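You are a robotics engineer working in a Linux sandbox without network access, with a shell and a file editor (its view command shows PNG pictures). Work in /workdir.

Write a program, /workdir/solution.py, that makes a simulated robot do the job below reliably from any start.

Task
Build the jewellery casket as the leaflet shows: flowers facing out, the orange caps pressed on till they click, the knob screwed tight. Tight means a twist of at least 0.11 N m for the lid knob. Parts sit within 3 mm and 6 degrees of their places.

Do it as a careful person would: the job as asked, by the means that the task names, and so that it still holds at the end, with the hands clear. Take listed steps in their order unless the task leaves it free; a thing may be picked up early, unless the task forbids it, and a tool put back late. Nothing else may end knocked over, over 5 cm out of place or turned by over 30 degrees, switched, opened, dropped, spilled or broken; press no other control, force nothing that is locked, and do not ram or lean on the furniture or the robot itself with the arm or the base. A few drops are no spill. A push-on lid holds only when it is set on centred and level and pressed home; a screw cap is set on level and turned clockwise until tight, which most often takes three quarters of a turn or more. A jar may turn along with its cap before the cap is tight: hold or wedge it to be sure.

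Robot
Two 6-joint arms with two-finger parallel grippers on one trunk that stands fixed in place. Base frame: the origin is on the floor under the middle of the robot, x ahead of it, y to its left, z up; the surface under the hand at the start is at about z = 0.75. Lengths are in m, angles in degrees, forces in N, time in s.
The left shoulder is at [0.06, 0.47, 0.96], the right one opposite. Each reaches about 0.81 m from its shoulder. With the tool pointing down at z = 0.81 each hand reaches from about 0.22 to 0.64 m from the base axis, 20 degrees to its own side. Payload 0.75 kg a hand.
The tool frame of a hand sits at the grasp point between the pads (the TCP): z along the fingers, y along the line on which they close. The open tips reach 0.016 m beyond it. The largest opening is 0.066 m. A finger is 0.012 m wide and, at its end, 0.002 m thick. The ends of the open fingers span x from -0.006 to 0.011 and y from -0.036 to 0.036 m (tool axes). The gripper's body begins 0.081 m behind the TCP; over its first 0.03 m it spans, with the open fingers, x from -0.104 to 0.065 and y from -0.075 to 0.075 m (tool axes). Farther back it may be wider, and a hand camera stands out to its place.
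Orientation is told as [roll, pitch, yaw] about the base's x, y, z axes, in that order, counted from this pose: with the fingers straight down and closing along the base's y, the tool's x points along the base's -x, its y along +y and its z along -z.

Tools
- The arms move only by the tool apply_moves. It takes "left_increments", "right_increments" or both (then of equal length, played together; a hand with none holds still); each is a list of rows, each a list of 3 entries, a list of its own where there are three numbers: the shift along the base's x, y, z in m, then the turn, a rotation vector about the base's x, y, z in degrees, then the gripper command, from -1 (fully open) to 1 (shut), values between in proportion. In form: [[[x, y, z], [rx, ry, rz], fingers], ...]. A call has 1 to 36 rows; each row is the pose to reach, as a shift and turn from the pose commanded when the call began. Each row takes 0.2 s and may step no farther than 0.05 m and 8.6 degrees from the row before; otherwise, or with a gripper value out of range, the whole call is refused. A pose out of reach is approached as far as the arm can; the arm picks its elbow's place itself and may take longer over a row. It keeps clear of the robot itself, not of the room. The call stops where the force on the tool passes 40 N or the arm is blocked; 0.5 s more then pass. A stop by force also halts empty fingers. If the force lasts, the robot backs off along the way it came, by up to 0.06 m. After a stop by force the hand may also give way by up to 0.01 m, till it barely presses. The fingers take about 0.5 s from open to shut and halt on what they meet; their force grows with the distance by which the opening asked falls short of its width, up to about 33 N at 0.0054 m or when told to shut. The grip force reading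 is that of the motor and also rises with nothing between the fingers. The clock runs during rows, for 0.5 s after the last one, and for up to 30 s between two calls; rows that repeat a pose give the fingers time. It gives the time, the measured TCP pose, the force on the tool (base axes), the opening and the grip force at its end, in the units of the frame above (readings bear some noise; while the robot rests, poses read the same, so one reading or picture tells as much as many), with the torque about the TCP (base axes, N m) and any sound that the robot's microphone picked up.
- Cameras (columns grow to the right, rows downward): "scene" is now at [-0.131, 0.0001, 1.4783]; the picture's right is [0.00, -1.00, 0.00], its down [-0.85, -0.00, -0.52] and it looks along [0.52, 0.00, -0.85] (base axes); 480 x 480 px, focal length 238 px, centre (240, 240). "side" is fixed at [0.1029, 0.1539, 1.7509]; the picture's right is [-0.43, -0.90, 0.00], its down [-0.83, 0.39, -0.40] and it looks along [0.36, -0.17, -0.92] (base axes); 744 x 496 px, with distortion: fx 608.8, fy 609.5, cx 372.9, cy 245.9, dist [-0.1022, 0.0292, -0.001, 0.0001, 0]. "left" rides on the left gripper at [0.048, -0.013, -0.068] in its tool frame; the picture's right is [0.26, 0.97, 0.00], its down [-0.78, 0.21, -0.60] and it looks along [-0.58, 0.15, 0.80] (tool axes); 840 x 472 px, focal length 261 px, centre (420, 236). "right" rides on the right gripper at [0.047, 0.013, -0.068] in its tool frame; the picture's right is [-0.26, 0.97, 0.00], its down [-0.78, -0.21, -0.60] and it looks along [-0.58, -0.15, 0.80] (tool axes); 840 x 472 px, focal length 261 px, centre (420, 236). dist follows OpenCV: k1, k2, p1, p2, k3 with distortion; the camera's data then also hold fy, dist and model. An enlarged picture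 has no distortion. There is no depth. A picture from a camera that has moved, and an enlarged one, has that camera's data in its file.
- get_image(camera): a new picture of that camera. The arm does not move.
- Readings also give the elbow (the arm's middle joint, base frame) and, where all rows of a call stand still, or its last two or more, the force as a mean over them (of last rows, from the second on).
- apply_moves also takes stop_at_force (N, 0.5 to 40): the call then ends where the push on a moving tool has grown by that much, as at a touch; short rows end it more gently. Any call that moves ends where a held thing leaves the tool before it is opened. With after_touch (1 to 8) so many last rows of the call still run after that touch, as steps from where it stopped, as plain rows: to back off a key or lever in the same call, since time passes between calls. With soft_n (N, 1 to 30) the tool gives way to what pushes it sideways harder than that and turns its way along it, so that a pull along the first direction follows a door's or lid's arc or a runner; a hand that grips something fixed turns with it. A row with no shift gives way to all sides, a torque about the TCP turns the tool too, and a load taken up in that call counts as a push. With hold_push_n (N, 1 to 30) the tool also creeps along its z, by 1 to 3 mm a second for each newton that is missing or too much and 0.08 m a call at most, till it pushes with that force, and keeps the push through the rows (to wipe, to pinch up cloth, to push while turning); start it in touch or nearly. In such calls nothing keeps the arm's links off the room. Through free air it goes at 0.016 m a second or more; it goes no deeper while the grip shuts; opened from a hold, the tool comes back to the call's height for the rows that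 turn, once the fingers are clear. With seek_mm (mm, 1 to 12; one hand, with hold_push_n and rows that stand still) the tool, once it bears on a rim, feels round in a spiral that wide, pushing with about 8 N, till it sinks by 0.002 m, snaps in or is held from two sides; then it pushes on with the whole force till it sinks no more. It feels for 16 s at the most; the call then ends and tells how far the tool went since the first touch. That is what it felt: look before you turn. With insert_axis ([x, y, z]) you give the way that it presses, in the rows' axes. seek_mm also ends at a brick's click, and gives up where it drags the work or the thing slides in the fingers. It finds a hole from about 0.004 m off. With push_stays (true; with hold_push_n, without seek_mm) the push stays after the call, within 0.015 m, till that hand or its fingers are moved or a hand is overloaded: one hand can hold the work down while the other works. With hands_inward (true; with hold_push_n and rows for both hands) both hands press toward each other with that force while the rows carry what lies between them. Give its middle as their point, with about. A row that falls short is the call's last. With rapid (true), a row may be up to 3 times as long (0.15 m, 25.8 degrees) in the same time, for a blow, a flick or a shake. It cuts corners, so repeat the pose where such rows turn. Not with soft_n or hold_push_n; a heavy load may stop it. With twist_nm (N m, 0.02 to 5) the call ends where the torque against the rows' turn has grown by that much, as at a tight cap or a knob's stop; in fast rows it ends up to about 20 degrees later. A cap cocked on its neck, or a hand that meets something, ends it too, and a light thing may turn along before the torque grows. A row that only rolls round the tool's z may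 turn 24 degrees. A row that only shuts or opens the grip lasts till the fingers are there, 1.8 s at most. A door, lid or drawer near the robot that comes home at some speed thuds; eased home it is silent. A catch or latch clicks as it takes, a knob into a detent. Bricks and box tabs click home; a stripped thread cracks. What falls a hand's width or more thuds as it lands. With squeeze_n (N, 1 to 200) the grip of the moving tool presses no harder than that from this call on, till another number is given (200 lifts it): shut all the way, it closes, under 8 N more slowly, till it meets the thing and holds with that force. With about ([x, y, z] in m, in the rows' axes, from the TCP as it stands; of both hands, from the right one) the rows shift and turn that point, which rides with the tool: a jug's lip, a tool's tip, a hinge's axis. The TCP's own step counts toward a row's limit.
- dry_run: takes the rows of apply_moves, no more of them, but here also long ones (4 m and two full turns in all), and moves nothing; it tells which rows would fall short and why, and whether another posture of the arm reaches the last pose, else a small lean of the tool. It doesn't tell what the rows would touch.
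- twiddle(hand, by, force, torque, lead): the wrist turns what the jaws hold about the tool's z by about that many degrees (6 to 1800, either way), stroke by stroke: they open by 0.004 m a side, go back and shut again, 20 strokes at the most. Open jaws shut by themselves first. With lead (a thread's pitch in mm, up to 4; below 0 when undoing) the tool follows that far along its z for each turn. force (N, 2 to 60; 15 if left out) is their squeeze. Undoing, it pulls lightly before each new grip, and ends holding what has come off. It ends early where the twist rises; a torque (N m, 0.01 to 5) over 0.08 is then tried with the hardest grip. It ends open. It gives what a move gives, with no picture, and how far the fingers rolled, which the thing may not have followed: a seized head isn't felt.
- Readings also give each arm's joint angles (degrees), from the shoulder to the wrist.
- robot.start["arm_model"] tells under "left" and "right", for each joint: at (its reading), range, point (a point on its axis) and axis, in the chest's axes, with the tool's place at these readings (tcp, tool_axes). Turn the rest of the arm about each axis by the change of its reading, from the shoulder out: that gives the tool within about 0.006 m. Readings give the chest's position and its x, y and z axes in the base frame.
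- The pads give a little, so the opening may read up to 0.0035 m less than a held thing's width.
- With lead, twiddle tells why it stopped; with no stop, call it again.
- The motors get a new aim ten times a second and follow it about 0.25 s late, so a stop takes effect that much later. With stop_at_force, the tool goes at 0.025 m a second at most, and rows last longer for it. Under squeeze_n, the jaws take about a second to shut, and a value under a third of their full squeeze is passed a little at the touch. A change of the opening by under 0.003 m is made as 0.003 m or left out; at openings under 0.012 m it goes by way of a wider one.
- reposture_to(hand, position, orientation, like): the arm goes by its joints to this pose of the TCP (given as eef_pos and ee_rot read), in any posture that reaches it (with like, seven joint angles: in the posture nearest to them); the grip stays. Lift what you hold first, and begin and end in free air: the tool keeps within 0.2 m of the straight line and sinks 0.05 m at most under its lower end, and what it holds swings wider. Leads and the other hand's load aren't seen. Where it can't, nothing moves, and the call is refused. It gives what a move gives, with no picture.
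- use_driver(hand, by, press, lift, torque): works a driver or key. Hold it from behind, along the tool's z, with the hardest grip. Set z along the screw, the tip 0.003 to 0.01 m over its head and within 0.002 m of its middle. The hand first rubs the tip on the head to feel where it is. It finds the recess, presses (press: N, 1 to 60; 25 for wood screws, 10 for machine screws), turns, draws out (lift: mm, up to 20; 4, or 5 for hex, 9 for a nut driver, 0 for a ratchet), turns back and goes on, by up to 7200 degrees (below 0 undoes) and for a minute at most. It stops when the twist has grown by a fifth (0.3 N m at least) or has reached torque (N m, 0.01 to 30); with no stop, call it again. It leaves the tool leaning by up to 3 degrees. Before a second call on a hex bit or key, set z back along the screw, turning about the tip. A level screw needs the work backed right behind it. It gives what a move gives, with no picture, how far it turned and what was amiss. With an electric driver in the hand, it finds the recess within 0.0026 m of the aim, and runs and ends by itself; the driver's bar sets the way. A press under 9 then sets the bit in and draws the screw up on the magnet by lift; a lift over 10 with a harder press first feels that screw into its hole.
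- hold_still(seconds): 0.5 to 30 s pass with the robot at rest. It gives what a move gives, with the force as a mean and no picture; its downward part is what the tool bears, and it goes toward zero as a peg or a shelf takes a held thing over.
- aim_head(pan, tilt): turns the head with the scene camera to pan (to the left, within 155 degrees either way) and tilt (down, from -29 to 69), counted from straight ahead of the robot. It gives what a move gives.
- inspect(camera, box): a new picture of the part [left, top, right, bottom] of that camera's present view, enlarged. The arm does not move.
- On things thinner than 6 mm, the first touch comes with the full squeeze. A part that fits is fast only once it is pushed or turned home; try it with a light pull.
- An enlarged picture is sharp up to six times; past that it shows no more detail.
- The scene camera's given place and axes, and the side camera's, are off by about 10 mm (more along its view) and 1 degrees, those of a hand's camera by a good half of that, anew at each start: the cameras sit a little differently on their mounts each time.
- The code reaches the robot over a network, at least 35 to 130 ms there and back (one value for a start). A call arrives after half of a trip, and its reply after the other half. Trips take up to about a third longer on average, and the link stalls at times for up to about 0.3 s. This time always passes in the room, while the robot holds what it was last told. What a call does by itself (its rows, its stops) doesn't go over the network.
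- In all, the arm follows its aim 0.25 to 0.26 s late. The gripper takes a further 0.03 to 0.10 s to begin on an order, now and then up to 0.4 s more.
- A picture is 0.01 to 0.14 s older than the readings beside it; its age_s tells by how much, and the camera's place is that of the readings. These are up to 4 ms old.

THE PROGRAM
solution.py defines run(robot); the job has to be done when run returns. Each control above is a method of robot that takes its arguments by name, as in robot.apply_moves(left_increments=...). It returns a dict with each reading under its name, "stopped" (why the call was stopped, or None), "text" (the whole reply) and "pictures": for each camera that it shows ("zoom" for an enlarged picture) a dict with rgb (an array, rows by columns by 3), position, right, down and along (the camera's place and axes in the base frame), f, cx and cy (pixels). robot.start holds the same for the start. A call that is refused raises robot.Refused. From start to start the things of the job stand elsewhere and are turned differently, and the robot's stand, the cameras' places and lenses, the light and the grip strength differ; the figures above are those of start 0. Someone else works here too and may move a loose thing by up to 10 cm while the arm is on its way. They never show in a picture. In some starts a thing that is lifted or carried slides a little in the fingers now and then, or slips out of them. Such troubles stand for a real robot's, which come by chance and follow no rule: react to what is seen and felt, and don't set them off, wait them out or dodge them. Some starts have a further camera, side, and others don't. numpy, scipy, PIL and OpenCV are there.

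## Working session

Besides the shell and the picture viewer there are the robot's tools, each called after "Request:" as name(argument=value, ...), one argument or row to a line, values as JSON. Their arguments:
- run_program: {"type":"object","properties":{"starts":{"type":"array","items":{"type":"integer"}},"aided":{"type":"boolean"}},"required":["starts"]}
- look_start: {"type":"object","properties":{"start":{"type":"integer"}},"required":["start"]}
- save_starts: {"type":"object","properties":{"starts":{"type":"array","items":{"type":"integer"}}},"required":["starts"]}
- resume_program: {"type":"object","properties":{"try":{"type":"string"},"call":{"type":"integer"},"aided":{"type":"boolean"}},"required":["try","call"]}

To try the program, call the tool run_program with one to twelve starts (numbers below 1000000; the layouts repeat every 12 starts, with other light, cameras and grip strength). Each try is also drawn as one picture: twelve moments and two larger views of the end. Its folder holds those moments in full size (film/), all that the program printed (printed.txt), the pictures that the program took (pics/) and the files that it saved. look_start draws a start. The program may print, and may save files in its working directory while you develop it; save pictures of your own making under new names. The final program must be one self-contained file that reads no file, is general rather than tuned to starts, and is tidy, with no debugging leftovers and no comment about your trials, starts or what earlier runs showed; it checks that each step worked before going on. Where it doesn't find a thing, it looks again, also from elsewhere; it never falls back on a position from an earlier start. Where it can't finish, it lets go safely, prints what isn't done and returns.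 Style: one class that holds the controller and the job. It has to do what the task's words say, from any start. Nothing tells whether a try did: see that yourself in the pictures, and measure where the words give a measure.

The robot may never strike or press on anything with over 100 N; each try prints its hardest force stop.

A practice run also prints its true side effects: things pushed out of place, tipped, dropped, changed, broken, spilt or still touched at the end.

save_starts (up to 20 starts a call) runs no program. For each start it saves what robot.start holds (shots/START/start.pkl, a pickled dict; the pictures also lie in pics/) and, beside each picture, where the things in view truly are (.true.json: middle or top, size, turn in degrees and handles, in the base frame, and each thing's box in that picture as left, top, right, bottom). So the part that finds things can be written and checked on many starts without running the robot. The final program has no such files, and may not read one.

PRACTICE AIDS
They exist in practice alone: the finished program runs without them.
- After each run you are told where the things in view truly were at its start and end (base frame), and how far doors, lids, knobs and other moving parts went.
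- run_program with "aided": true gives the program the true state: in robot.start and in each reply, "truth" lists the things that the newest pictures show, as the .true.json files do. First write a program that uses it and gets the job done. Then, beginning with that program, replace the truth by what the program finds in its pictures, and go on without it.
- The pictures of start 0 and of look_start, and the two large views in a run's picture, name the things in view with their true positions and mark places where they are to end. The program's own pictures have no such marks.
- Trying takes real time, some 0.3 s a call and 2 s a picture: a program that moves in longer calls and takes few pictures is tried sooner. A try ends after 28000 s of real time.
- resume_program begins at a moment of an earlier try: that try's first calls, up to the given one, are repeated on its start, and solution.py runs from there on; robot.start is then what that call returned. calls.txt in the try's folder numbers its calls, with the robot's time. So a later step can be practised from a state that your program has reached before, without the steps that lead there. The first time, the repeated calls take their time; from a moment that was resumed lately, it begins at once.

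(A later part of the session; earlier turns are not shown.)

```bash
cd /workdir/dev; cat src/a_shapes.py src/b_parts.py
```

```text
"""Builds the jewellery casket with two soft arms, guided by models of the parts that are fitted to the pictures.

Lengths are in mm and angles in degrees. Poses are 4 x 4 matrices; unless said otherwise they are in the board's axes,
whose origin lies on the board under the middle of the jig, with y along the board and z up.
"""
from contextlib import suppress
from itertools import groupby, product
from types import SimpleNamespace as Bag

import cv2
import numpy as np
from scipy.spatial.transform import Rotation

GREY, WALNUT, WOOD, BLUE, GREEN = (140, 142, 140), (102, 76, 60), (180, 155, 116), (70, 62, 140), (75, 150, 90)
RED, ORANGE, YELLOW, BRASS, BLACK = (195, 35, 50), (225, 80, 45), (215, 200, 55), (130, 105, 40), (42, 42, 42)
OPPONENT = np.array([[0.15, 0.15, 0.15], [1, -1, 0], [0, 0.8, -0.8]], np.float32)
X, Y, Z = np.eye(3)
DOWN = np.diag([-1.0, 1, -1, 1])


# Poses

def pose(place=(0, 0, 0), turn=(0, 0, 0)):
    T = np.eye(4)
    T[:3, :3], T[:3, 3] = cv2.Rodrigues(np.radians(np.array(turn, float)))[0], place
    return T


def axes(place, x, z):
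    return np.vstack([np.column_stack([x, np.cross(z, x), z, place]), [0, 0, 0, 1]])


def inv(T):
    return np.linalg.inv(T)


def twist(T):
    return np.r_[T[:3, 3], Rotation.from_matrix(T[:3, :3]).as_rotvec(degrees=True)]


def untwist(t):
    return pose(t[:3], t[3:])


def carry(T, points):
    return np.asarray(points) @ T[:3, :3].T + T[:3, 3]


def about(point, turn):
    return pose(point) @ pose(turn=turn) @ pose(-np.asarray(point))


def along(place, axis):
    """A pose whose z is the axis and whose y is level."""
    return pose(place, Z * np.degrees(np.arctan2(axis[1], axis[0]))) @ pose(turn=Y * np.degrees(np.arccos(np.clip(axis[2], -1, 1))))


def blend(A, B, share):
    return pose((B - A)[:3, 3] * share) @ A @ pose(turn=twist(inv(A) @ B)[3:] * share)


def steps(A, B, shift, turn):
    """How many steps of so much shift and turn lead from one pose to another."""
    return int(np.ceil(max(np.linalg.norm((B - A)[:3, 3]) / shift, np.linalg.norm(twist(inv(A) @ B)[3:]) / turn, 1)))


def between(A, B, shift, turn):
    count = steps(A, B, shift, turn)
    return [blend(A, B, k / count) for k in range(1, count + 1)]


def spread(shift, turn, T=np.eye(4)):
    """The covariance of a body's twist that is unsure by so much along and about the axes of T (a pose in the body)."""
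    R, (x, y, z) = T[:3, :3], T[:3, 3]
    lever = np.radians([[0, -z, y], [z, 0, -x], [-y, x, 0]]) @ R
    A = np.block([[R, lever], [np.zeros((3, 3)), R]])
    return A @ np.diag(np.r_[np.ones(3) * shift, np.ones(3) * turn] ** 2) @ A.T


def unit(v):
    return v / np.maximum(np.linalg.norm(v, axis=-1, keepdims=True), 1e-12)


# Convex solids

def loft(rings, colour, doubt, bevel=0.4, smooth=False, paint=None):
    """A convex solid through rings of corners. Its edges lie within doubt of the real ones."""
    rings = np.asarray(rings, float)
    m, n = rings.shape[:2]
    corners, ahead = rings.reshape(-1, 3), np.roll(rings, -1, 1)
    normals = np.vstack([np.cross(ahead[1:] - rings[:-1], rings[1:] - ahead[:-1]).reshape(-1, 3), np.cross(rings, ahead).sum(1)[[0, -1]]])
    anchors = np.vstack([corners[:-n], corners[[0, -1]]])
    normals = unit(normals) * np.sign(((anchors - corners.mean(0)) * normals).sum(1))[:, None]
    i = np.arange(m * n)
    j = i - i % n + (i + 1) % n
    sides = (m - 1) * n
    edges = np.vstack([np.c_[i, j, np.where(i < n, sides, i - n), np.where(i < sides, i, sides + 1)], np.c_[j, j + n, i, j][:sides]])
    colours = np.tile(np.array(colour, float), (len(normals), 1))
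    for face, tint in (paint or {}).items():
        colours[face] = tint
    return Bag(corners=corners, normals=normals, offsets=(normals * anchors).sum(1), edges=edges, colours=colours,
               doubt=doubt, bevel=0 if smooth else bevel, smooth=smooth)


def box(xs, ys, zs, colour, doubt, **more):
    (x0, x1), (y0, y1) = sorted(xs), sorted(ys)
    return loft([[(x0, y1, z), (x0, y0, z), (x1, y0, z), (x1, y1, z)] for z in zs], colour, doubt, **more)


def lathe(profile, colour, doubt, sides=20, **more):
    angles = np.arange(sides) * 2 * np.pi / sides
    return loft([[(r * np.cos(a), r * np.sin(a), z) for a in angles] for r, z in profile], colour, doubt, smooth=True, **more)


def moved(solids, T):
    out = []
    for s in solids:
        normals = s.normals @ T[:3, :3].T
        out.append(Bag(**{**vars(s), 'corners': carry(T, s.corners), 'normals': normals, 'offsets': s.offsets + normals @ T[:3, 3]}))
    return out


def clearance(balls, solids):
    """The least distance between balls (x, y, z, radius) and solids, or somewhat less."""
    normals, offsets = np.vstack([s.normals for s in solids]), np.concatenate([s.offsets for s in solids])
    firsts = np.cumsum([0] + [len(s.offsets) for s in solids[:-1]])
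    return (np.maximum.reduceat(balls[:, :3] @ normals.T - offsets, firsts, 1).min(1) - balls[:, 3]).min()


# The kit. A plate's axes start at the middle of its lower edge, with y along it and its flowers toward -x.

FLOOR, RAIL, CROSS, SHELF, RIM, TABLE = 10, 15, 31, 52, 61, -8
WOOD_TINT, TIGHT = (38, 12, 0.2), 0.25
CORNERS = [(50, -75), (50, 75), (-50, 75), (-50, -75)]


def frame_solids():
    solids = [box((-62, 62), (-87, 87), (0, FLOOR), WALNUT, 0.1, bevel=1.6)]
    for corner in CORNERS:
        sx, sy = np.sign(corner)
        for xs, ys in (((46, 58), (71, 83)), ((42, 47), (67, 72)), ((53, 58), (67, 71)), ((42, 46), (78, 83))):
            solids.append(box(sx * np.array(xs), sy * np.array(ys), (FLOOR, RIM), WALNUT, 0.1))
        solids += moved([lathe([(2.55, RIM), (2.55, 66.7), (1.5, 68.8)], WOOD, 0.1, 12)], pose((*corner, 0)))
    return solids + [box((3 * s, 7 * s), ys, (FLOOR, RAIL), WALNUT, 0.1) for s in (-1, 1) for ys in ((-62, -34), (-16, 16), (34, 62))]


def board_solids():
    strips = [((63.5 * s, 69.8 * s), (-20, 20), (0, 4.5)) for s in (-1, 1)] + [((-20, 20), (88.5 * s, 94.8 * s), (0, 4.5)) for s in (-1, 1)]
    strips += [((x + 3 * s, x + 9 * s), (y - 35, y + 35), (0, 9.6)) for _, x, y in RACKS for s in (-1, 1)]
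    strips += [((-172, -93), (y - 4, y + 4), (0, 10)) for y in (183, 267)]
    return [box((-200, 110), (-370, 370), (TABLE, 0), GREY, 1)] + [box(*strip, WOOD, 0.5) for strip in strips]


def pinch(point, bite, yaw, lean):
    """The tool's pose that has the point between its pads, bite from their tips; it leans so that its camera is on top."""
    return pose(point, Z * yaw) @ pose(turn=Y * lean) @ DOWN @ pose((-3.2, 0, bite - 16.5))


def make_kind(name, style, solids, balls, width, grips, seats, tint, spins=(0,), tilts=(), host=None, **more):
    """grips: tool poses with their costs; spins: turns about z that leave the part the same; tilts: how else it may be put down."""
    corners = np.vstack([s.corners for s in solids])
    return Bag(name=name, style=style, solids=solids, balls=np.array(balls), width=width, seats=seats, tint=tint, tilts=tilts, host=host,
               corners=corners, half=corners[:, 1].max(), height=corners[:, 2].max(), costs=np.tile([cost for _, cost in grips], len(spins)),
               grips=np.array([pose(turn=Z * spin) @ G for spin in spins for G, _ in grips]), classes=np.tile(range(len(grips)), len(spins)), **more)


def plate(name, pieces, holds, seats, face=WOOD, tint=WOOD_TINT, host=None):
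    """A plate is held by its upper edge; one that lies flat is taken across its width and stood on its end first."""
    solids = [box((-2.5, 2.5), ys, zs, WOOD, 0.1, paint={0: face}) for ys, zs in pieces]
    half, height = np.max(pieces, (0, 2))
    grips = [(pinch((0, y, height - depth), 0, yaw, lean), (lean / 30) ** 2 + (y / 40) ** 2 + (17 - depth) / 6)
             for yaw, lean, y, depth in product((-90, 90), range(-55, 56, 5), holds, (17, 11))]
    grips += [(pose((0, y, height / 2), Y * side) @ pinch(Z * (4.9 * np.sin(np.radians(abs(lean))) - 3), 0, yaw, lean), (lean / 45) ** 2 + (y / 30) ** 2)
              for side, yaw, lean, y in product((-90, 90), (-90, 90), range(-30, 61, 15), holds)]
    balls = [(0, y, z, 2.5) for y in np.linspace(2.5 - half, half - 2.5, 15) for z in (2.5, height / 2, height - 2.5)]
    return make_kind(name, 'plate', solids, balls, 5, grips, seats, tint, tilts=[90 * X, -90 * X, 90 * Y, -90 * Y], host=host, painted=face != WOOD)


def barrel(name, profile, colour, tint, bore, pin, bite, seats, host=None):
    radius, middle = profile[1][0], profile[-1][1] / 2
    grips = [(pinch((0, 0, middle), bite, 0, lean), ((lean - 5) / 35) ** 2) for lean in range(-150, 151, 10)]
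    return make_kind(name, 'barrel', [lathe(profile, colour, 0.12, 24)], [(0, 0, middle, radius + 1)], 2 * radius, grips, seats, tint,
                     range(0, 360, 15), [10 * Y, 90 * Y, 100 * Y], host, bore=bore, pin=pin, rim=profile[0][0])


def lid():
    ring = [(46.5, 59.5), (34.5, 71.5), (-34.5, 71.5), (-46.5, 59.5), (-46.5, -59.5), (-34.5, -71.5), (34.5, -71.5), (46.5, -59.5)]
    solids = [loft([[(x, y, z) for x, y in ring] for z in (0, 5)], RED, 0.1), lathe([(7.5, 5), (7.5, 17)], RED, 0.2, paint={-1: BRASS}),
              lathe([(3, 17), (3, 23.2), (2.1, 24)], BRASS, 0.3, 10)]
    grips = [(pinch((0, 0, 10), 0, yaw, lean), ((lean - 10) / 30) ** 2) for yaw in range(0, 360, 10) for lean in range(-40, 46, 5)]
    balls = [(x, y, 4, 4) for x in np.linspace(-42, 42, 7) for y in np.linspace(-67, 67, 11)]
    return make_kind('lid', 'lid', solids, balls, 15, grips, [pose((0, 0, SHELF))], (-5, 9, 0.45))


RACKS = [('long panel', 15, 225), ('long panel', 70, 225), ('short panel', 10, -175), ('short panel', 70, -175),
         ('long divider', -40, 225), ('short divider', 10, -300), ('short divider', 70, -300)]
KINDS = {kind.name: kind for kind in (
    plate('long panel', [((-70.4, 70.4), (0, 50.8))], range(-48, 49, 12),
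          [pose((50, 0, FLOOR), 180 * Z), pose((-50, 0, FLOOR))], BLUE, (242, 22, 0.25)),
    plate('short panel', [((-45.4, 45.4), (0, 50.8))], range(-27, 28, 9),
          [pose((0, 75, FLOOR), -90 * Z), pose((0, -75, FLOOR), 90 * Z)], GREEN, (128, 28, 0.25)),
    plate('long divider', [((-71.5, 71.5), (0, 21))] + [(ys, (21, 41.8)) for ys in ((-71.5, -28), (-22, 22), (28, 71.5))],
          (-45, -8, 0, 8, 45), [pose((0, 0, FLOOR))]),
    plate('short divider', [((-46.4, 46.4), (21, 41.8)), ((-46.4, -3), (0, 21)), ((3, 46.4), (0, 21))],
          (-30, -25, -20, -15, 15, 20, 25, 30), [pose((0, 25, FLOOR), 90 * Z), pose((0, -25, FLOOR), 90 * Z)], host='long divider'),
    barrel('cap', [(6.5, 0), (7.95, 3), (7.95, 11), (6, 16.1)], ORANGE, (11, 9, 0.5), 2.6, 8, 3,
           [pose((x, y, RIM)) for x, y in CORNERS]),
    lid(),
    barrel('knob', [(8.95, 0), (12.9, 5), (12.9, 15), (10, 20)], YELLOW, (57, 13, 0.35), 3.1, 7, 3.5,
           [pose((0, 0, SHELF + 17))], host='lid'))}
FRAME, BOARD = frame_solids(), board_solids()
SURROUNDINGS = [box((-260, 600), (-900, 900), (-100, TABLE), GREY, 9),
                loft([[(105, y, TABLE), (400, y, TABLE), (400, y, 260), (300, y, 260)] for y in (-165, 225)], GREY, 9),
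                box((180, 600), (-900, 900), (TABLE, 70), GREY, 9)]


# The robot. Joint angles run from the waist to the wrist's roll, each counted about +z or +y of the upright arm.

JOINTS = [(Z, (0, 0, 0)), (Y, (59.55, 0, 300)), (Y, (0, 0, 300)), (Z, (0, 0, 0)), (Y, (0, 0, 0)), (Z, (0, 0, 199.8))]
STIFFNESS = np.radians([100, 265, 400, 65, 180, 60]) * 1000
FRICTION = np.array([0.14, 0.53, 0.13, 0.08, 0.17, 0.12])
OPEN, SHUT, PADS = 66, 0, pose((3, 0, 13))


def chain(q):
    """The poses of the six joints and of the tool, from the shoulder."""
    T, poses = np.eye(4), []
    for angle, (axis, link) in zip(q, JOINTS):
        poses.append(T @ pose(turn=axis * angle))
        T = poses[-1].copy()
        T[:3, 3] += T[:3, :3] @ link
    return poses + [T]


def solve(T):
    """The joint angles for tool poses from the shoulder, and how far the wrist has to reach."""
    x, y, z = np.moveaxis(T[..., :3, 3] - 199.8 * T[..., :3, 2], -1, 0)
    upper, kink = np.hypot(59.55, 300), np.arctan2(59.55, 300)
    waist, reach = np.arctan2(y, x), np.sqrt(x * x + y * y + z * z)
    bend = np.arccos(np.clip((reach ** 2 - upper ** 2 - 300 ** 2) / (600 * upper), -1, 1))
    shoulder = np.arctan2(np.hypot(x, y), z) - np.arctan2(300 * np.sin(bend), upper + 300 * np.cos(bend)) - kink
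    c, s, cw, sw = (f(a)[..., None] for a in (shoulder + bend + kink, waist) for f in (np.cos, np.sin))
    out, across, up = cw * T[..., 0, :] + sw * T[..., 1, :], cw * T[..., 1, :] - sw * T[..., 0, :], T[..., 2, :]
    under, ahead = c * out - s * up, s * out + c * up
    wrist = np.arctan2(across[..., 2], under[..., 2]), np.arccos(np.clip(ahead[..., 2], -1, 1)), np.arctan2(ahead[..., 1], -ahead[..., 0])
    return np.degrees(np.stack([waist, shoulder, bend + kink, *wrist], -1)), reach


def strain(T, offsets):
    """How ill tool poses from the shoulder suit an arm whose joints are off by so much; infinite where it cannot work in them."""
    q, reach = solve(T)
    q = q - offsets
    cost = (np.maximum(reach - 540, 0) / 30) ** 2 + (np.maximum(40 - q[..., 4], 0) / 15) ** 2 + (q[..., 3] / 120) ** 2
    able = (reach < 599) & (reach > 200) & (np.abs(q - [0, -5, 90, 0, 68, 0]) < [120, 73.5, 90, 130, 53, 167]).all(-1)
    return np.where(able, cost + (q[..., 5] / 250) ** 2, np.inf)


def levers(poses, point):
    """The torque on each joint for each newton at the point."""
    joints = np.array(poses[:6])
    return np.cross([T[:3, :3] @ axis for T, (axis, _) in zip(poses, JOINTS)], point - joints[:, :3, 3])


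def sag(q):
    """How far the joints give under the arm's own weight."""
    poses, torque = chain(q), np.zeros(6)
    for joint, point, weight in ((1, (30, 0, 150), 14), (2, (0, 0, 150), 3.3), (5, (-8, 0, 85), 8)):
        torque[:joint + 1] -= levers(poses, carry(poses[joint], point))[:joint + 1, 2] * weight
    return torque / STIFFNESS


def finger_solids(gap):
    """The fingers' wedges and rounded knuckles, then their carriages, in the tool's axes."""
    wedge = [(8.1, 16.5), (21.1, -48), (-25.1, -48), (-1.7, 16.5)]
    knuckle = [(16.75 + 10.3 * np.cos(a), -48.75 + 10.3 * np.sin(a)) for a in np.arange(16) * np.pi / 8]
    shapes = [(wedge, ((0, 0.101), (1.9, 0.439)), 0.2), (knuckle, ((7.5, 0), (26.85, 0)), 0.4),
              ([(19, -48), (19, -81), (-22, -81), (-26, -48)], ((7, 0), (27, 0)), 1)]
    return [loft([[(x, side * (gap / 2 + y + slope * (16.5 - z)), z) for x, z in shape] for y, slope in faces], BLACK, doubt, bevel=0)
            for shape, faces, doubt in shapes for side in (-1, 1)]


def hand_balls(gap, lens):
    """Balls that fill the hand, in the tool's axes."""
    balls = [(*(lens + [5, 0, -7]), 17), (-12, 0, -112, 34), (0, 0, -160, 38), (0, 0, -200, 48)]
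    balls += [(x, y, -90, 15) for x in (-8, 16) for y in range(-65, 66, 26)] + [(x, y, z, 19) for x, z in ((-97, -108), (-75, -117)) for y in (-9, 9)]
    for side in (-1, 1):
        balls.append((0, side * (gap / 2 + 17), -66, 25))
        for back in (1, 5, 10, 16, 24, 33, 43, 54, 65):
            r = 0.95 + 0.17 * back
            balls += [(x, side * (gap / 2 + 0.1 * back + r), 16.5 - back, r) for x in np.linspace(r - 1.7 - 0.37 * back, 8.1 + 0.28 * back - r, 3)]
    return np.array(balls)


def carry_balls(T, balls):
    return np.c_[carry(T, balls[:, :3]), balls[:, 3]]


def ease(t):
    t = np.clip(t, 0, 1)
    return t * t * (3 - 2 * t)


def lifted(T, height):
    return pose(height * Z) @ T


def grounded(kind, T):
    """The pose raised or lowered until the part touches the board."""
    return lifted(T, -carry(T, kind.corners)[:, 2].min())


def girth(kind, grip):
    """How thick a part is between the fingers."""
    return kind.height if kind.style == 'plate' and abs(grip[2, 1]) > 0.5 else kind.width


def least(groups, values, count):
    out = np.full(count, np.inf)
    np.minimum.at(out, groups, values)
    return out


def stage(T, point=(0, 0, 0), ways=(X,), pivot=None):
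    """A step of an insertion: the part's pose, the point on it that is watched, and how that is worked to and fro if it sticks."""
    return Bag(T=T, point=np.array(point, float), ways=ways, pivot=pivot)
```

```bash
cd /workdir/dev; cat src/c_vision.py
```

```text
# Fitting solids to a picture. Here poses and solids are in the camera's axes.

def project(view, points):
    return points[..., :2] / np.maximum(points[..., 2:], 1) * view.f + view.c


def rays(view, pixels):
    return np.c_[(pixels - view.c) / view.f, np.ones(len(pixels))]


def lattice(view, step):
    return np.stack(np.meshgrid(*(np.arange(step // 2, n, step) for n in view.size)), -1).reshape(-1, 2)


def cast(view, solids, pixels):
    """Depth, solid, face and expected colour of what lies at each pixel."""
    ray = rays(view, pixels)
    depth, which, face = np.full(len(ray), np.inf), np.full(len(ray), -1), np.zeros(len(ray), int)
    colour = np.tile(np.array(GREY, float), (len(ray), 1))
    for k, s in enumerate(solids):
        near = np.arange(len(ray))
        if s.corners[:, 2].min() > 1:
            uv = project(view, s.corners)
            near = np.flatnonzero(((pixels >= uv.min(0)) & (pixels <= uv.max(0))).all(1))
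        if not len(near):
            continue
        slope = ray[near] @ s.normals.T + 1e-12
        t = s.offsets / slope
        entries = np.where(slope < 0, t, -np.inf)
        entry = entries.max(1)
        hit = (entry < np.where(slope > 0, t, np.inf).min(1)) & (entry > 0) & (entry < depth[near])
        at, f = near[hit], entries[hit].argmax(1)
        depth[at], which[at], face[at] = entry[hit], k, f
        colour[at] = s.colours[f] * (0.65 + 0.35 * (s.normals[f] @ view.up)[:, None])
    return depth, which, face, colour


def subset(marks, keep):
    return Bag(**{name: values[keep] for name, values in vars(marks).items()})


def outline(view, solids, others, spacing):
    """Marks on the edges that the solids should show, with the step in colour expected across each.

    Between faces of one colour either side may be the brighter one.
    """
    def joined(value):
        return np.concatenate([value(k, s) for k, s in enumerate(solids)])

    e = Bag(ends=joined(lambda k, s: s.corners[s.edges[:, :2]]), front=joined(lambda k, s: s.offsets[s.edges[:, 2:]] < 0),
            faces=joined(lambda k, s: s.edges[:, 2:]), outward=joined(lambda k, s: s.normals[s.edges[:, 2:]].sum(1)),
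            traits=joined(lambda k, s: np.tile([k, s.doubt, s.bevel, s.smooth], (len(s.edges), 1))),
            soft=joined(lambda k, s: s.smooth & (s.edges[:, 2:].max(1) < len(s.offsets) - 2)))
    e.edge = np.arange(len(e.ends))
    e = subset(e, e.front.any(1) & ~(e.front.all(1) & e.soft) & (e.ends[:, :, 2].max(1) > 13))
    for i in (0, 1):
        a, b = e.ends[:, i], e.ends[:, 1 - i]
        a += (b - a) * (np.maximum(12 - a[:, 2], 0) / np.maximum(b[:, 2] - a[:, 2], 1))[:, None]
    uv = project(view, e.ends)
    e.length = np.linalg.norm(uv[:, 1] - uv[:, 0], axis=1)
    e.normals = unit((uv[:, 1] - uv[:, 0])[:, ::-1] * [-1, 1])
    e = subset(e, (e.length > np.where(e.traits[:, 3], 0.5, 4)) & (uv.max(1) > 0).all(1) & (uv.min(1) < view.size).all(1))
    counts = np.clip(e.length / spacing if spacing else 2.5 * e.length ** 0.3, 1, 400).astype(int)
    m = subset(e, np.repeat(np.arange(len(counts)), counts))
    share = (np.arange(counts.sum()) - np.repeat(counts.cumsum() - counts, counts) + 0.5) / np.repeat(counts, counts)
    a, b = m.ends[:, 0], m.ends[:, 1]
    m.points = a + (b - a) * (share * a[:, 2] / (share * a[:, 2] + (1 - share) * b[:, 2]))[:, None]
    m = subset(m, ((project(view, m.points) > 3) & (project(view, m.points) < view.size - 4)).all(1))
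    uv, depth = project(view, m.points), m.points[:, 2]
    solid, m.doubt, bevel, m.smooth = m.traits.T
    found = cast(view, solids + others, np.vstack([uv - 1.2 * m.normals, uv + 1.2 * m.normals]))
    depths, which, face, colour = (np.array(np.split(values, 2)) for values in found)
    own = (which == solid) & ((face == m.faces[:, 0]) | (face == m.faces[:, 1]) | (m.smooth > 0))
    step = (colour[1] - colour[0]) @ OPPONENT.T
    apart = (np.linalg.norm(step, axis=1) > 5) | (own.all(0) & (face[0] != face[1])) | (depths.max(0) > depth + 4 + 6 * depth / view.f)
    m.either = (np.abs(unit(colour[1]) - unit(colour[0])).max(1) < 1e-6) & (np.ptp(colour[0], axis=1) > 5) & apart
    step[m.either] = 0.22 * colour[:, m.either].max(0) @ OPPONENT.T
    m.strength, m.step = np.linalg.norm(step, axis=1), unit(step)
    m.run = np.where(m.smooth, -20 * solid - 10 + np.arctan2(*m.normals.T) // 0.5, m.edge)
    m.sides = which[0] + 199 * which[1] + 0.5 * m.soft
    grazing = np.cross(m.ends[:, 0], m.ends[:, 1])
    out = np.where(m.front.all(1)[:, None], m.outward, grazing * np.sign((grazing * m.outward).sum(1))[:, None])
    m.points = m.points + (unit(out) - 2 * m.outward / (m.outward ** 2).sum(1)[:, None]) * bevel[:, None]
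    return subset(m, own.any(0) & (own | (depths > depth - 2 - 6 * depth / view.f)).all(0) & (m.strength > 5))


def balance(view, solids):
    """Sets the picture's colours so that the board looks as grey as it is."""
    pixels = lattice(view, 16)
    _, which, _, colour = cast(view, solids, pixels)
    seen = view.image[tuple(pixels[(which >= 0) & (np.abs(colour - GREY).max(1) < 1)].T[::-1])]
    seen = seen[(seen.min(1) > 0.6 * seen.max(1)) & (seen.max(1) > 60)]
    view.gain = (GREY / np.median(seen, 0)).astype(np.float32) if len(seen) > 10 else 1
    view.image, view.gradients = view.image * view.gain, {}


def sample(view, points):
    """The picture's colours at the points."""
    return cv2.remap(view.image, project(view, points)[None].astype(np.float32), None, cv2.INTER_LINEAR)[0]


def tinted(colours, tint):
    """Which colours have the tint: a hue, how far from it they may lie, and their least saturation."""
    hue, saturation, value = cv2.split(cv2.cvtColor(np.float32(colours / 255), cv2.COLOR_RGB2HSV))
    return (np.abs((hue - tint[0] + 180) % 360 - 180) < tint[1]) & (saturation > tint[2]) & (value > 0.13)


def cover(view, solids, margin=0):
    """The mask of the pixels that the solids cover."""
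    mask = np.zeros(view.size[::-1], np.uint8)
    for s in solids:
        if s.corners[:, 2].max() > 5:
            uv = project(view, np.maximum(s.corners, [-np.inf, -np.inf, 5]))
            cv2.fillConvexPoly(mask, cv2.convexHull(uv.round().astype(np.int32)), 1)
    return cv2.dilate(mask, np.ones((2 * margin + 1,) * 2)) > 0


def patches(mask, bridge):
    """The convex outlines of the mask's patches, with gaps of so many pixels bridged."""
    closed = cv2.morphologyEx(mask.astype(np.uint8), cv2.MORPH_CLOSE, np.ones((bridge + 1, bridge + 1)))
    contours = cv2.findContours(closed, cv2.RETR_EXTERNAL, cv2.CHAIN_APPROX_NONE)[0]
    return [cv2.convexHull(c)[:, 0].astype(np.float32) for c in contours if cv2.contourArea(c) > 8]


def adapt(view, marks, width):
    """Blends the expected steps with those that the picture shows along each run of marks, as light and shade vary."""
    uv = project(view, marks.points)[:, None] + np.array([[-width], [width]]) * marks.normals[:, None]
    colours = cv2.remap(view.image, uv.astype(np.float32), None, cv2.INTER_LINEAR) @ OPPONENT.T
    _, group = np.unique(np.c_[marks.run, marks.sides], axis=0, return_inverse=True)
    step = marks.step * marks.strength[:, None]
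    sums = np.array([(colours[:, 1] - colours[:, 0])[group == g].sum(0) for g in range(group.max() + 1)])[group]
    step[marks.either & ((sums * step).sum(1) < 0)] *= -1
    step = 0.35 * step + 0.65 * (sums + step) / (np.bincount(group)[group, None] + 1)
    marks.strength, marks.step = np.maximum(np.linalg.norm(step, axis=1), 10), unit(step)


def response(view, marks, pixels, blur):
    """How much of the step in colour at each pixel (marks by places by 2) is the expected one, and how much is not."""
    if blur not in view.gradients:
        soft = cv2.GaussianBlur(view.image @ OPPONENT.T, (0, 0), blur)
        view.gradients[blur] = [cv2.Sobel(soft, cv2.CV_32F, *d, ksize=1) * (1.25 * blur) for d in ((1, 0), (0, 1))]
    gx, gy = (cv2.remap(g, pixels.astype(np.float32), None, cv2.INTER_LINEAR) for g in view.gradients[blur])
    wanted = (marks.normals[:, :, None] * marks.step[:, None]).astype(np.float32)
    good = (gx @ wanted[:, 0, :, None] + gy @ wanted[:, 1, :, None])[..., 0]
    good[marks.either] = np.abs(good[marks.either])
    return good, np.sqrt(np.maximum(np.einsum('nkc,nkc->nk', gx, gx) + np.einsum('nkc,nkc->nk', gy, gy) - good ** 2, 0))


def flow(view, points, T):
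    """The shift in pixels of the points for each twist of the body at T."""
    x, y, z = points.T
    lens = np.zeros((len(z), 2, 3))
    lens[:, 0, 0] = lens[:, 1, 1] = view.f / z
    lens[:, 0, 2], lens[:, 1, 2] = -view.f * x / z ** 2, -view.f * y / z ** 2
    shift = lens @ T[:3, :3]
    return np.concatenate([shift, np.radians(np.cross(carry(inv(T), points)[:, None], shift))], 2)


def search(view, marks, T, cov, rng):
    """Searches the spread cov about T for the pose whose edges best meet the picture's."""
    marks = subset(marks, rng.permutation(len(marks.points))[:350])
    uv, J = project(view, marks.points), flow(view, marks.points, T)
    mean, now, weight = np.zeros(6), cov, inv(cov)
    for _ in range(9):
        reach = np.sqrt(np.median(np.einsum('nai,ij,naj->n', J, now, J)) / 2)
        if reach < 2:
            break
        blur = min((1.5, 2.5, 4, 6), key=lambda b: abs(b - reach / 3))
        tries = mean + rng.standard_normal((700, 6)) @ np.linalg.cholesky(now).T * 1.2
        good, wrong = response(view, marks, uv[:, None] + (J @ tries.T).transpose(0, 2, 1), blur)
        score = np.clip((good - 0.5 * wrong) / (0.5 * marks.strength[:, None]), 0, 1).mean(0)
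        best = tries[np.argsort(0.001 * ((tries @ weight) * tries).sum(1) - score)[:30]]
        share = np.linspace(1, 0.1, 30) ** 2
        mean = share @ best / share.sum()
        now = np.cov(best.T, aweights=share) + 0.1 * now
    return T @ untwist(mean)


def match(view, marks, reach, blur):
    """The three likeliest offsets across each mark at which the picture shows the expected step, and their merits."""
    steps = np.linspace(-reach, reach, 2 * int(np.ceil(2 * reach / blur)) + 1)
    good, wrong = response(view, marks, project(view, marks.points)[:, None] + steps[:, None] * marks.normals[:, None], blur)
    a, b, c = good[:, :-2], good[:, 1:-1], good[:, 2:]
    peak = (b > a) & (b >= c) & (b > 0.15 * marks.strength[:, None] + 1) & (b > 0.8 * wrong[:, 1:-1])
    offsets = steps[1:-1] + (steps[1] - steps[0]) * 0.5 * (a - c) / np.minimum(a - 2 * b + c, -1e-6)
    merit = np.where(peak, np.minimum(b / (0.6 * marks.strength[:, None]), 1), 0)
    order = np.argsort(-np.where(peak, b, 0), 1)[:, :3]
    return np.take_along_axis(offsets, order, 1), np.take_along_axis(merit, order, 1)


def fit(view, solids, T0, cov, others, rng, spacing=6):
    """The pose of a body that is expected at T0 with spread cov; share is the part of its edges that was found."""
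    weight, T, scale = inv(cov), T0, max(1.0, view.f / 520)
    for stage in (None, (10, 1.5, 4), (5, 1.5, 2), (3.5, 1.0, 1.2)):
        marks = outline(view, moved(solids, T), others, spacing)
        if len(marks.points) < 8:
            return Bag(T=T0, cov=cov, share=0, count=0, marks=marks)
        if stage is None:
            T = search(view, marks, T, cov, rng)
            continue
        reach, blur, width = stage
        if reach < 6:
            adapt(view, marks, 1.5 * blur * scale)
        offsets, merit = match(view, marks, reach * scale, round(blur * scale ** 0.7, 1))
        J = np.einsum('na,nai->ni', marks.normals, flow(view, marks.points, T))
        doubt = marks.doubt * view.f / marks.points[:, 2]
        _, group, count = np.unique(marks.run, return_inverse=True, return_counts=True)
        variance = 0.5 ** 2 + count[group] * (0.15 ** 2 + doubt ** 2)
        drift, step = twist(inv(T0) @ T), np.zeros(6)
        for slack in (2, 1.5, 1.2, 1, 1, 1):
            miss = offsets - (J @ step)[:, None]
            trust = merit / (1 + miss ** 2 / ((slack * width) ** 2 * scale / 2 + doubt[:, None] ** 2)) ** 2
            best = np.arange(len(J)), trust.argmax(1)
            w = trust[best] / variance
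            known = J.T @ (J * w[:, None]) + weight
            step = np.linalg.solve(known, J.T @ (w * offsets[best]) - weight @ drift)
        T = T @ untwist(step)
    marks.trust, marks.offset, marks.shift = trust[best], offsets[best], J @ step
    return Bag(T=T, cov=inv(known), share=(marks.trust > 0.2).mean(), count=(marks.trust > 0.2).sum(), marks=marks)
```

```bash
cd /workdir/dev; sed -n 1,340p src/d_job.py
```

```text
class Unfinished(Exception):
    """The job cannot be carried on."""


class Setback(Exception):
    """A step did not work and has to be tried anew."""


class CasketBuilder:
    """Holds what is believed about the arms and the parts, moves the arms and does the job.

    The arms' readings are a few degrees off, so a Kalman filter keeps the board's place (x, y, z, yaw), the frame's play
    in its jig (x, y, yaw) and both arms' joint offsets, and corrects them with every picture from a hand.
    """

    def __init__(self, robot):
        self.robot, self.rng, self.heard, self.astray = robot, np.random.default_rng(0), '', True
        self.belief = np.r_[480.0, 100, 758, np.zeros(16)]
        self.cov = np.diag(np.r_[12, 12, 3, 1.5, 0.5, 0.5, 0.3, [1.5, 1.5, 1.5, 2.5, 2.5, 3] * 2] ** 2)
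        self.arms = [Bag(name=name, side=side, shoulder=pose((60, 470 * side, 960)), slots=np.arange(6) + first, opening=OPEN,
                         trim=np.zeros((3, 6)), aim=None, load=None, leg=None, seen=np.zeros(6))
                     for name, side, first in (('left', 1, 7), ('right', -1, 13))]
        self.read(robot.start)
        for arm in self.arms:
            arm.mount = inv(arm.shoulder @ chain(arm.q)[6]) @ self.as_view(robot.start['pictures'][arm.name]).T
        self.things = [Bag(kind=KINDS[name], T=pose((x, y, 0)), seat=None, sure=True) for name, x, y in RACKS]
        self.decoys = []

    # What is believed

    def read(self, reply):
        for arm in self.arms:
            turn = Rotation.from_euler('xyz', reply[arm.name + '_ee_rot'], degrees=True).as_rotvec(degrees=True)
            arm.q = solve(inv(arm.shoulder) @ pose(np.array(reply[arm.name + '_eef_pos']) * 1000, turn) @ DOWN)[0]
            arm.gap = reply[arm.name + '_finger_gap'] * 1000
        self.heard += str(reply.get('heard', ''))
        return reply

    def base(self, arm):
        return inv(pose(self.belief[:3], self.belief[3] * Z)) @ arm.shoulder

    def joints(self, arm):
        return arm.q + self.belief[arm.slots]

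    def tool(self, arm):
        return self.base(arm) @ chain(self.joints(arm))[6]

    def frame(self):
        return pose((*self.belief[4:6], 0), self.belief[6] * Z)

    def place(self, thing):
        """A thing's pose; its T counts from the tool that holds it, from the frame once it is fitted, else from the board."""
        for arm in self.arms:
            if arm.load is thing:
                return self.tool(arm) @ thing.T
        return thing.T if thing.seat is None else self.frame() @ thing.T

    def solids(self, things):
        return [s for thing in things for s in moved(thing.kind.solids, self.place(thing))]

    def resting(self, but=None):
        return [thing for thing in self.things if thing is not but and all(arm.load is not thing for arm in self.arms)]

    def scenery(self, but=None):
        return BOARD + moved(FRAME, self.frame()) + self.solids(self.resting(but))

    def loose(self, kind):
        return [thing for thing in self.resting() if thing.kind is kind and thing.seat is None]

    def free_seats(self, kind):
        return [S for S in kind.seats if not any(t.kind is kind and t.seat is not None and np.allclose(t.seat[:3, 3], S[:3, 3]) for t in self.things)]

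    def host(self, kind):
        return next((thing for thing in self.things if thing.kind.name == kind.host), None)

    def target(self, kind, seat):
        """Where a seat truly is, as the part that it is on has some play."""
        host = self.host(kind)
        if host is None:
            return self.frame() @ seat
        point = np.r_[seat[:2, 3], max(seat[2, 3], CROSS + 10)]
        return self.frame() @ pose((carry(host.T @ inv(host.seat), point) - point) * [1, 1, 0]) @ seat

    # Looking

    @staticmethod
    def as_view(picture):
        image = picture['rgb'].astype(np.float32)
        right, along = unit(np.array([picture['right'], picture['along']], float))
        T = axes(np.array(picture['position']) * 1000, unit(right - along * (right @ along)), along)
        return Bag(image=image, size=np.array(image.shape[1::-1]), f=picture['f'], c=np.array([picture['cx'], picture['cy']]) - 0.5,
                   T=T, up=T[2, :3], gradients={}, hand=[], fingers=[], whole=None)

    def picture(self, camera, region=None):
        reply = self.robot.get_image(camera=camera) if region is None else self.robot.inspect(camera=camera, box=region)
        view = self.as_view(reply['pictures'][camera if region is None else 'zoom'])
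        view.camera = camera
        return view

    def fit(self, view, solids, T, cov, others, enough=0.5, tries=3, spacing=6):
        """The best of a few fits of a body expected at T (camera's axes), or the first that finds enough of its edges."""
        best = None
        for _ in range(tries):
            found = fit(view, solids, T, cov, others, self.rng, spacing)
            best = found if best is None or found.share > best.share else best
            if best.share >= enough:
                break
        return best

    def overview(self):
        """An enlarged picture of the whole board from the head, with the camera's pose fitted to the board."""
        self.read(self.robot.aim_head(pan=float(np.degrees(np.arctan2(self.belief[1], self.belief[0] + 90))), tilt=52))
        wide, scenery = self.picture('scene'), self.scenery()
        if self.astray:
            self.belief[:4] = self.find_board(wide, scenery)
        site = pose(self.belief[:3], self.belief[3] * Z)
        uv = project(wide, carry(inv(wide.T) @ site, list(product((-230, 160), (-450, 450), (0,)))))
        size = min(np.ptp(uv, axis=0).max(), wide.size.min() - 1)
        corner = np.clip((uv.min(0) + uv.max(0) - size) / 2, 0, wide.size - size - 1)
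        view = self.picture('scene', [int(v) for v in (*corner, *(corner.astype(int) + int(size)))])
        T = inv(view.T) @ site
        balance(view, moved(scenery, T))
        found = self.fit(view, scenery, T, spread(12, 1.5) + spread(5, 0.7, inv(T)), [], spacing=4)
        if found.share < 0.25:
            self.lose_board()
        view.T, view.whole = inv(found.T), wide
        return view

    def find_board(self, view, scenery):
        """The board's x, y, z and yaw at which its colours agree best with the picture's."""
        T = inv(view.T) @ pose(self.belief[:3])
        pixels = lattice(view, 2)
        depth, which, _, colour = cast(view, moved(scenery, T), pixels)
        keep = (which > 0) | ((which == 0) & (self.rng.random(len(which)) < 0.25))
        points = carry(inv(T), rays(view, pixels[keep]) * depth[keep, None])
        wanted = (colour[keep] - colour[keep].mean(0)) @ OPPONENT.T
        colours = cv2.GaussianBlur(view.image @ OPPONENT.T, (0, 0), 1.2)

        def agreement(site):
            uv = project(view, carry(inv(view.T) @ pose(site[:3], site[3] * Z), points))
            seen = colours[tuple(np.clip(uv.round().astype(int), 0, view.size - 1).T[::-1])]
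            return (seen * wanted).sum() / np.linalg.norm(seen - seen.mean(0))

        best = max(product(range(340, 660, 12), range(-200, 340, 12), (758,), range(-20, 21, 10)), key=agreement)
        return max((best + np.array(step) for step in product(range(-12, 13, 4), range(-12, 13, 4), (0,), range(-8, 9, 2))), key=agreement)

    def lose_board(self):
        self.astray = True
        self.cov[:4, :4] += np.diag([12, 12, 2, 1.5]) ** 2 * (self.cov[0, 0] < 100)
        raise Setback('the board is not where it was')

    def find_mount(self, arm):
        """Finds where the camera sits on the hand from the outline of the fingers. Tells whether it did."""
        view = self.picture(arm.name)
        view.image, view.up = np.minimum(view.image.max(2, keepdims=True), 140).repeat(3, 2), np.zeros(3)
        fingers, T = finger_solids(arm.gap), inv(arm.mount)
        cov = spread((4, 4, 8), 0.4, arm.mount)
        for _ in range(4):
            found = self.fit(view, fingers[:4], T, cov, moved(fingers[4:], T), 0.8)
            T, cov = found.T, spread((2, 2, 4), 0.3, arm.mount)
        if found.share > 0.55:
            arm.mount = inv(T)
        return found.share > 0.55

    def register(self, view, arm, solids, others, origin, slack=0):
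        """Fits solids that stand at origin() to a hand's picture and, if they are found, corrects the belief. Gives the fit.

        slack is how far the board may have been pushed.
        """
        prior, doubt = self.belief.copy(), self.cov + np.diag(np.r_[1, 1, 0, 0.12, np.zeros(15)] * slack) ** 2

        def expected(belief):
            self.belief = belief
            T = inv(self.tool(arm) @ arm.mount) @ origin()
            self.belief = prior
            return T

        T = expected(prior)
        H = np.array([twist(inv(T) @ expected(prior + step)) for step in np.eye(len(prior)) * 0.01]).T * 100
        cov = H @ doubt @ H.T + spread(0.05, 0.02)
        found = self.fit(view, solids, T, cov, moved(others, T @ inv(origin())) + view.hand, 0.45)
        found.taken = found.share > 0.45 and found.count > 60 if slack else found.share > 0.3 and found.count > 14
        if found.taken:
            gain, belief = doubt @ H.T @ inv(cov), prior
            for _ in range(3):
                belief = prior + gain @ (twist(inv(expected(belief)) @ found.T) + H @ (belief - prior))
            self.belief, self.cov = belief, doubt - gain @ (cov - found.cov) @ gain.T
        return found

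    def look(self, arm, but=None, close=False):
        """A picture from a hand, by which the belief is corrected; close: for work on the frame, which may have shifted."""
        self.read(self.robot.hold_still(seconds=0.5))
        view = self.picture(arm.name)
        travelled = min(np.abs(arm.q - arm.seen).max() / 25, 1)
        self.cov[arm.slots, arm.slots] += np.array([0.08, 0.08, 0.1, 0.22, 0.22, 0.22]) ** 2 * (0.08 + travelled)
        arm.seen = arm.q
        T = inv(self.tool(arm) @ arm.mount)
        view.up, view.fingers = T[:3, 2], moved(finger_solids(arm.gap), inv(arm.mount))
        view.hand = view.fingers + (moved(self.solids([arm.load]), T) if arm.load else [])
        known = [t for t in self.resting(but) if t.sure and (t.kind.style == 'plate' or t.seat is not None)]
        fixed, rough = BOARD + moved(FRAME, self.frame()), [Bag(**{**vars(s), 'doubt': 1.0}) for s in self.solids(known)]
        unsure = self.solids([t for t in self.resting() if all(t is not other for other in known)])
        balance(view, moved(fixed + rough + unsure, T) + view.hand)
        for slack in (0, 8):
            found = self.register(view, arm, fixed + rough, unsure, lambda: np.eye(4), slack)
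            if found.taken:
                break
        if found.share < 0.22 and len(found.marks.points) > 200:
            self.lose_board()
        if close:
            self.cov[4:7, 4:7] += np.diag([0.4, 0.4, 0.2]) ** 2
            self.register(view, arm, FRAME, BOARD + rough + unsure, self.frame)
        view.T, view.located = self.tool(arm) @ arm.mount, found.taken
        return view

    def enlarge(self, view, point, radius):
        """An enlarged part of a view, taken while its camera has not moved, that shows the ball about the point."""
        whole, point = view.whole or view, carry(inv(view.T), point)
        half = whole.size / whole.size[1] * np.clip(radius * whole.f / max(point[2], 1), whole.size[1] / 10, whole.size[1] / 2 - 1)
        corner = np.clip(project(whole, point) - half, 0, whole.size - 2 * half - 1)
        zoom = self.picture(view.camera, [int(v) for v in (*corner, *(corner + 2 * half))])
        return Bag(**{**vars(view), 'image': zoom.image * view.gain, 'size': zoom.size, 'f': zoom.f, 'c': zoom.c, 'gradients': {}})

    def measure(self, view, thing, cov, share=0.45):
        """Corrects a thing's pose, which has the spread cov. Tells whether the thing was found."""
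        T = inv(view.T) @ self.place(thing)
        others = moved(self.scenery(thing), inv(view.T)) + (view.fingers if any(arm.load is thing for arm in self.arms) else view.hand)
        found = self.fit(view, thing.kind.solids, T, cov, others, 0.6, spacing=3)
        if found.share < share or found.count < 10:
            return False
        thing.T = thing.T @ inv(T) @ found.T
        return True

    # Finding

    @staticmethod
    def middle(thing):
        return carry(thing.T, Z * thing.kind.height / 2)

    @staticmethod
    def ground(view, pixels, height):
        """Where the pixels' rays are so high over the board or, beside it, over the table."""
        ray = rays(view, pixels) @ view.T[:3, :3].T
        on = [view.T[:3, 3] + ray * ((height + z - view.T[2, 3]) / np.minimum(ray[:, 2:], -1e-3)) for z in (0, TABLE)]
        return on[0] if (np.abs(on[0].mean(0)[:2] - [-45, 0]) < [158, 373]).all() else on[1]

    def sight(self, view, kind, but=None):
        """Rough poses of the loose caps, knobs or lids in a view that are not yet known, the likeliest first."""
        taken = cover(view, moved(self.solids(self.resting(but)) + SURROUNDINGS[1:2], inv(view.T)) + view.hand, 1)
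        found = []
        for hull in patches(tinted(view.image, kind.tint) & ~taken, 2):
            points = self.ground(view, hull, 15 if kind.style == 'lid' else kind.height / 2)
            (x, y), sides, yaw = cv2.minAreaRect(np.float32(points[:, :2]))
            if kind.style == 'lid':
                T, size = pose((x, y, 10), Z * (yaw + 90 * (sides[0] > sides[1]))), np.prod(sides) / (143 * 93)
            else:
                T = pose((x, y, points[0, 2] - kind.height / 2))
                size = cv2.contourArea(hull) / cover(view, moved(kind.solids, inv(view.T) @ T)).sum().clip(1)
            if -228 < x < 200 and abs(y) < 480 and 0.3 < size < 2.4:
                found.append((abs(np.log(size)) + 0.5 * (T[2, 3] < 0), T))
        return [T for _, T in sorted(found, key=lambda pair: pair[0])]

    def sight_plate(self, view, kind):
        """The pose, upright, leaning or lying, of a plate that fills a patch of its colours which nothing known explains."""
        def coloured(image):
            return cv2.morphologyEx(np.uint8(tinted(image, kind.tint) | tinted(image, WOOD_TINT)), cv2.MORPH_CLOSE, np.ones((3, 3))) > 0

        camera, centre, others = inv(view.T), pose(-Z * kind.height / 2), moved(self.scenery(), inv(view.T)) + view.hand
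        seen = coloured(view.image[1::2, 1::2])
        _, which, _, expected = cast(view, others, lattice(view, 2))
        evidence = np.pad(np.where(seen, ~coloured(expected.reshape(*seen.shape, 3)), -1.0 * (which.reshape(seen.shape) < 1)), 1)
        ys, zs = np.linspace(8 - kind.half, kind.half - 8, 6), np.linspace(7, kind.height - 7, 3)
        inside = list(product((0,), ys, zs))
        around = [*product((0,), ys, (-9, kind.height + 9)), *product((0,), (-kind.half - 9, kind.half + 9), zs)]
        places = np.array([*product(range(-230, 171, 8), range(-430, 431, 8), (0,)), *product(range(-48, 49, 8), range(-72, 73, 8), (RIM,))])
        guesses = []
        for roll, yaw in product((-45, 0, 45, 90), range(0, 180, 10)):
            T = grounded(kind, pose(turn=Z * yaw) @ pose(turn=Y * roll) @ centre)
            uv = project(view, carry(camera, places)[:, None] + carry(T, inside + around) @ view.T[:3, :3])
            votes = evidence[tuple(np.clip(uv // 2 + 1, 0, view.size // 2 + 1).astype(int).T[::-1])]
            scores = votes[:len(inside)].mean(0) - 0.5 * votes[len(inside):].mean(0)
            guesses.append((scores.max(), roll, pose(places[scores.argmax()]) @ T))
        fits = []
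        for _, rolled in groupby(guesses, lambda guess: guess[1]):
            score, _, guess = max(rolled, key=lambda guess: guess[0])
            if score > 0.3:
                zoom = self.enlarge(view, carry(guess, Z * kind.height / 2), kind.half + 25)
                for T in [guess] + [guess @ about(Z * kind.height / 2, 180 * X)] * (not kind.painted):
                    fits.append(self.fit(zoom, kind.solids, camera @ T, spread(5, (6, 12, 6), inv(centre)), others, 0.8, spacing=4))
        return [view.T @ found.T for found in sorted(fits, key=lambda found: -found.share)[:1] if found.share > 0.5]

    def gather(self, view, kind):
        """Adds what a view shows of the missing parts of a kind."""
        missing = len(self.free_seats(kind)) - len(self.loose(kind))
        poses = (self.sight_plate if kind.style == 'plate' else self.sight)(view, kind) if missing else []
        poses = [T for T in poses if all(np.linalg.norm(T[:2, 3] - decoy[:2]) > 15 for decoy in self.decoys)]
        self.things += [Bag(kind=kind, T=T, seat=None, sure=False) for T in poses[:missing]]
        for thing in self.loose(kind):
            if kind.style == 'lid':
                self.measure(view, thing, spread((4, 4, 3), (4, 4, 3)), 0.3)
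                self.face_lid(view, thing)
            elif kind.style == 'plate' and kind.painted:
                self.face_panel(view, thing)

    def survey(self):
        """Looks from the head for the loose parts, and finds the board and calibrates the hands if that is due."""
        for arm in self.arms:
            self.park(arm)
        view = self.overview()
        self.things = [thing for thing in self.things if thing.kind.style == 'plate' or thing.seat is not None]
        for kind in sorted(KINDS.values(), key=lambda kind: ('lid', 'barrel', 'plate').index(kind.style)):
            self.gather(view, kind)
        for arm in self.arms * self.astray:
            if not any(self.watch(arm, (-20, 70 * arm.side, 20), distance) and self.find_mount(arm) and self.look(arm).located
                       for distance in (190, 150, 170)):
                raise Setback(f'the {arm.name} hand is not calibrated')
        self.astray = False

    def search(self, kind):
        """Looks for a missing part from the head, and then with the hands from place to place."""
        self.survey()
        for y, x in product((-330, -120, 120, 330), (-120, 80)):
            arm = self.arms[int(self.belief[1] + y < 0)]
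            if not self.loose(kind) and self.watch(arm, (x, y, 0), 170):
                self.gather(self.look(arm), kind)
        if not self.loose(kind):
            if not self.decoys:
                raise Unfinished(f'a {kind.name} is nowhere to be seen')
            self.decoys = []
            raise Setback(f'a {kind.name} is not found')

    def lose(self, thing):
        """Forgets a thing that is not where it was believed to be."""
        self.things = [other for other in self.things if other is not thing]
        if not thing.sure and thing.seat is None:
            self.decoys.append(thing.T[:3, 3])
        raise Setback(f'the {thing.kind.name} is not where it was')

    @staticmethod
    def face_lid(view, thing):
```

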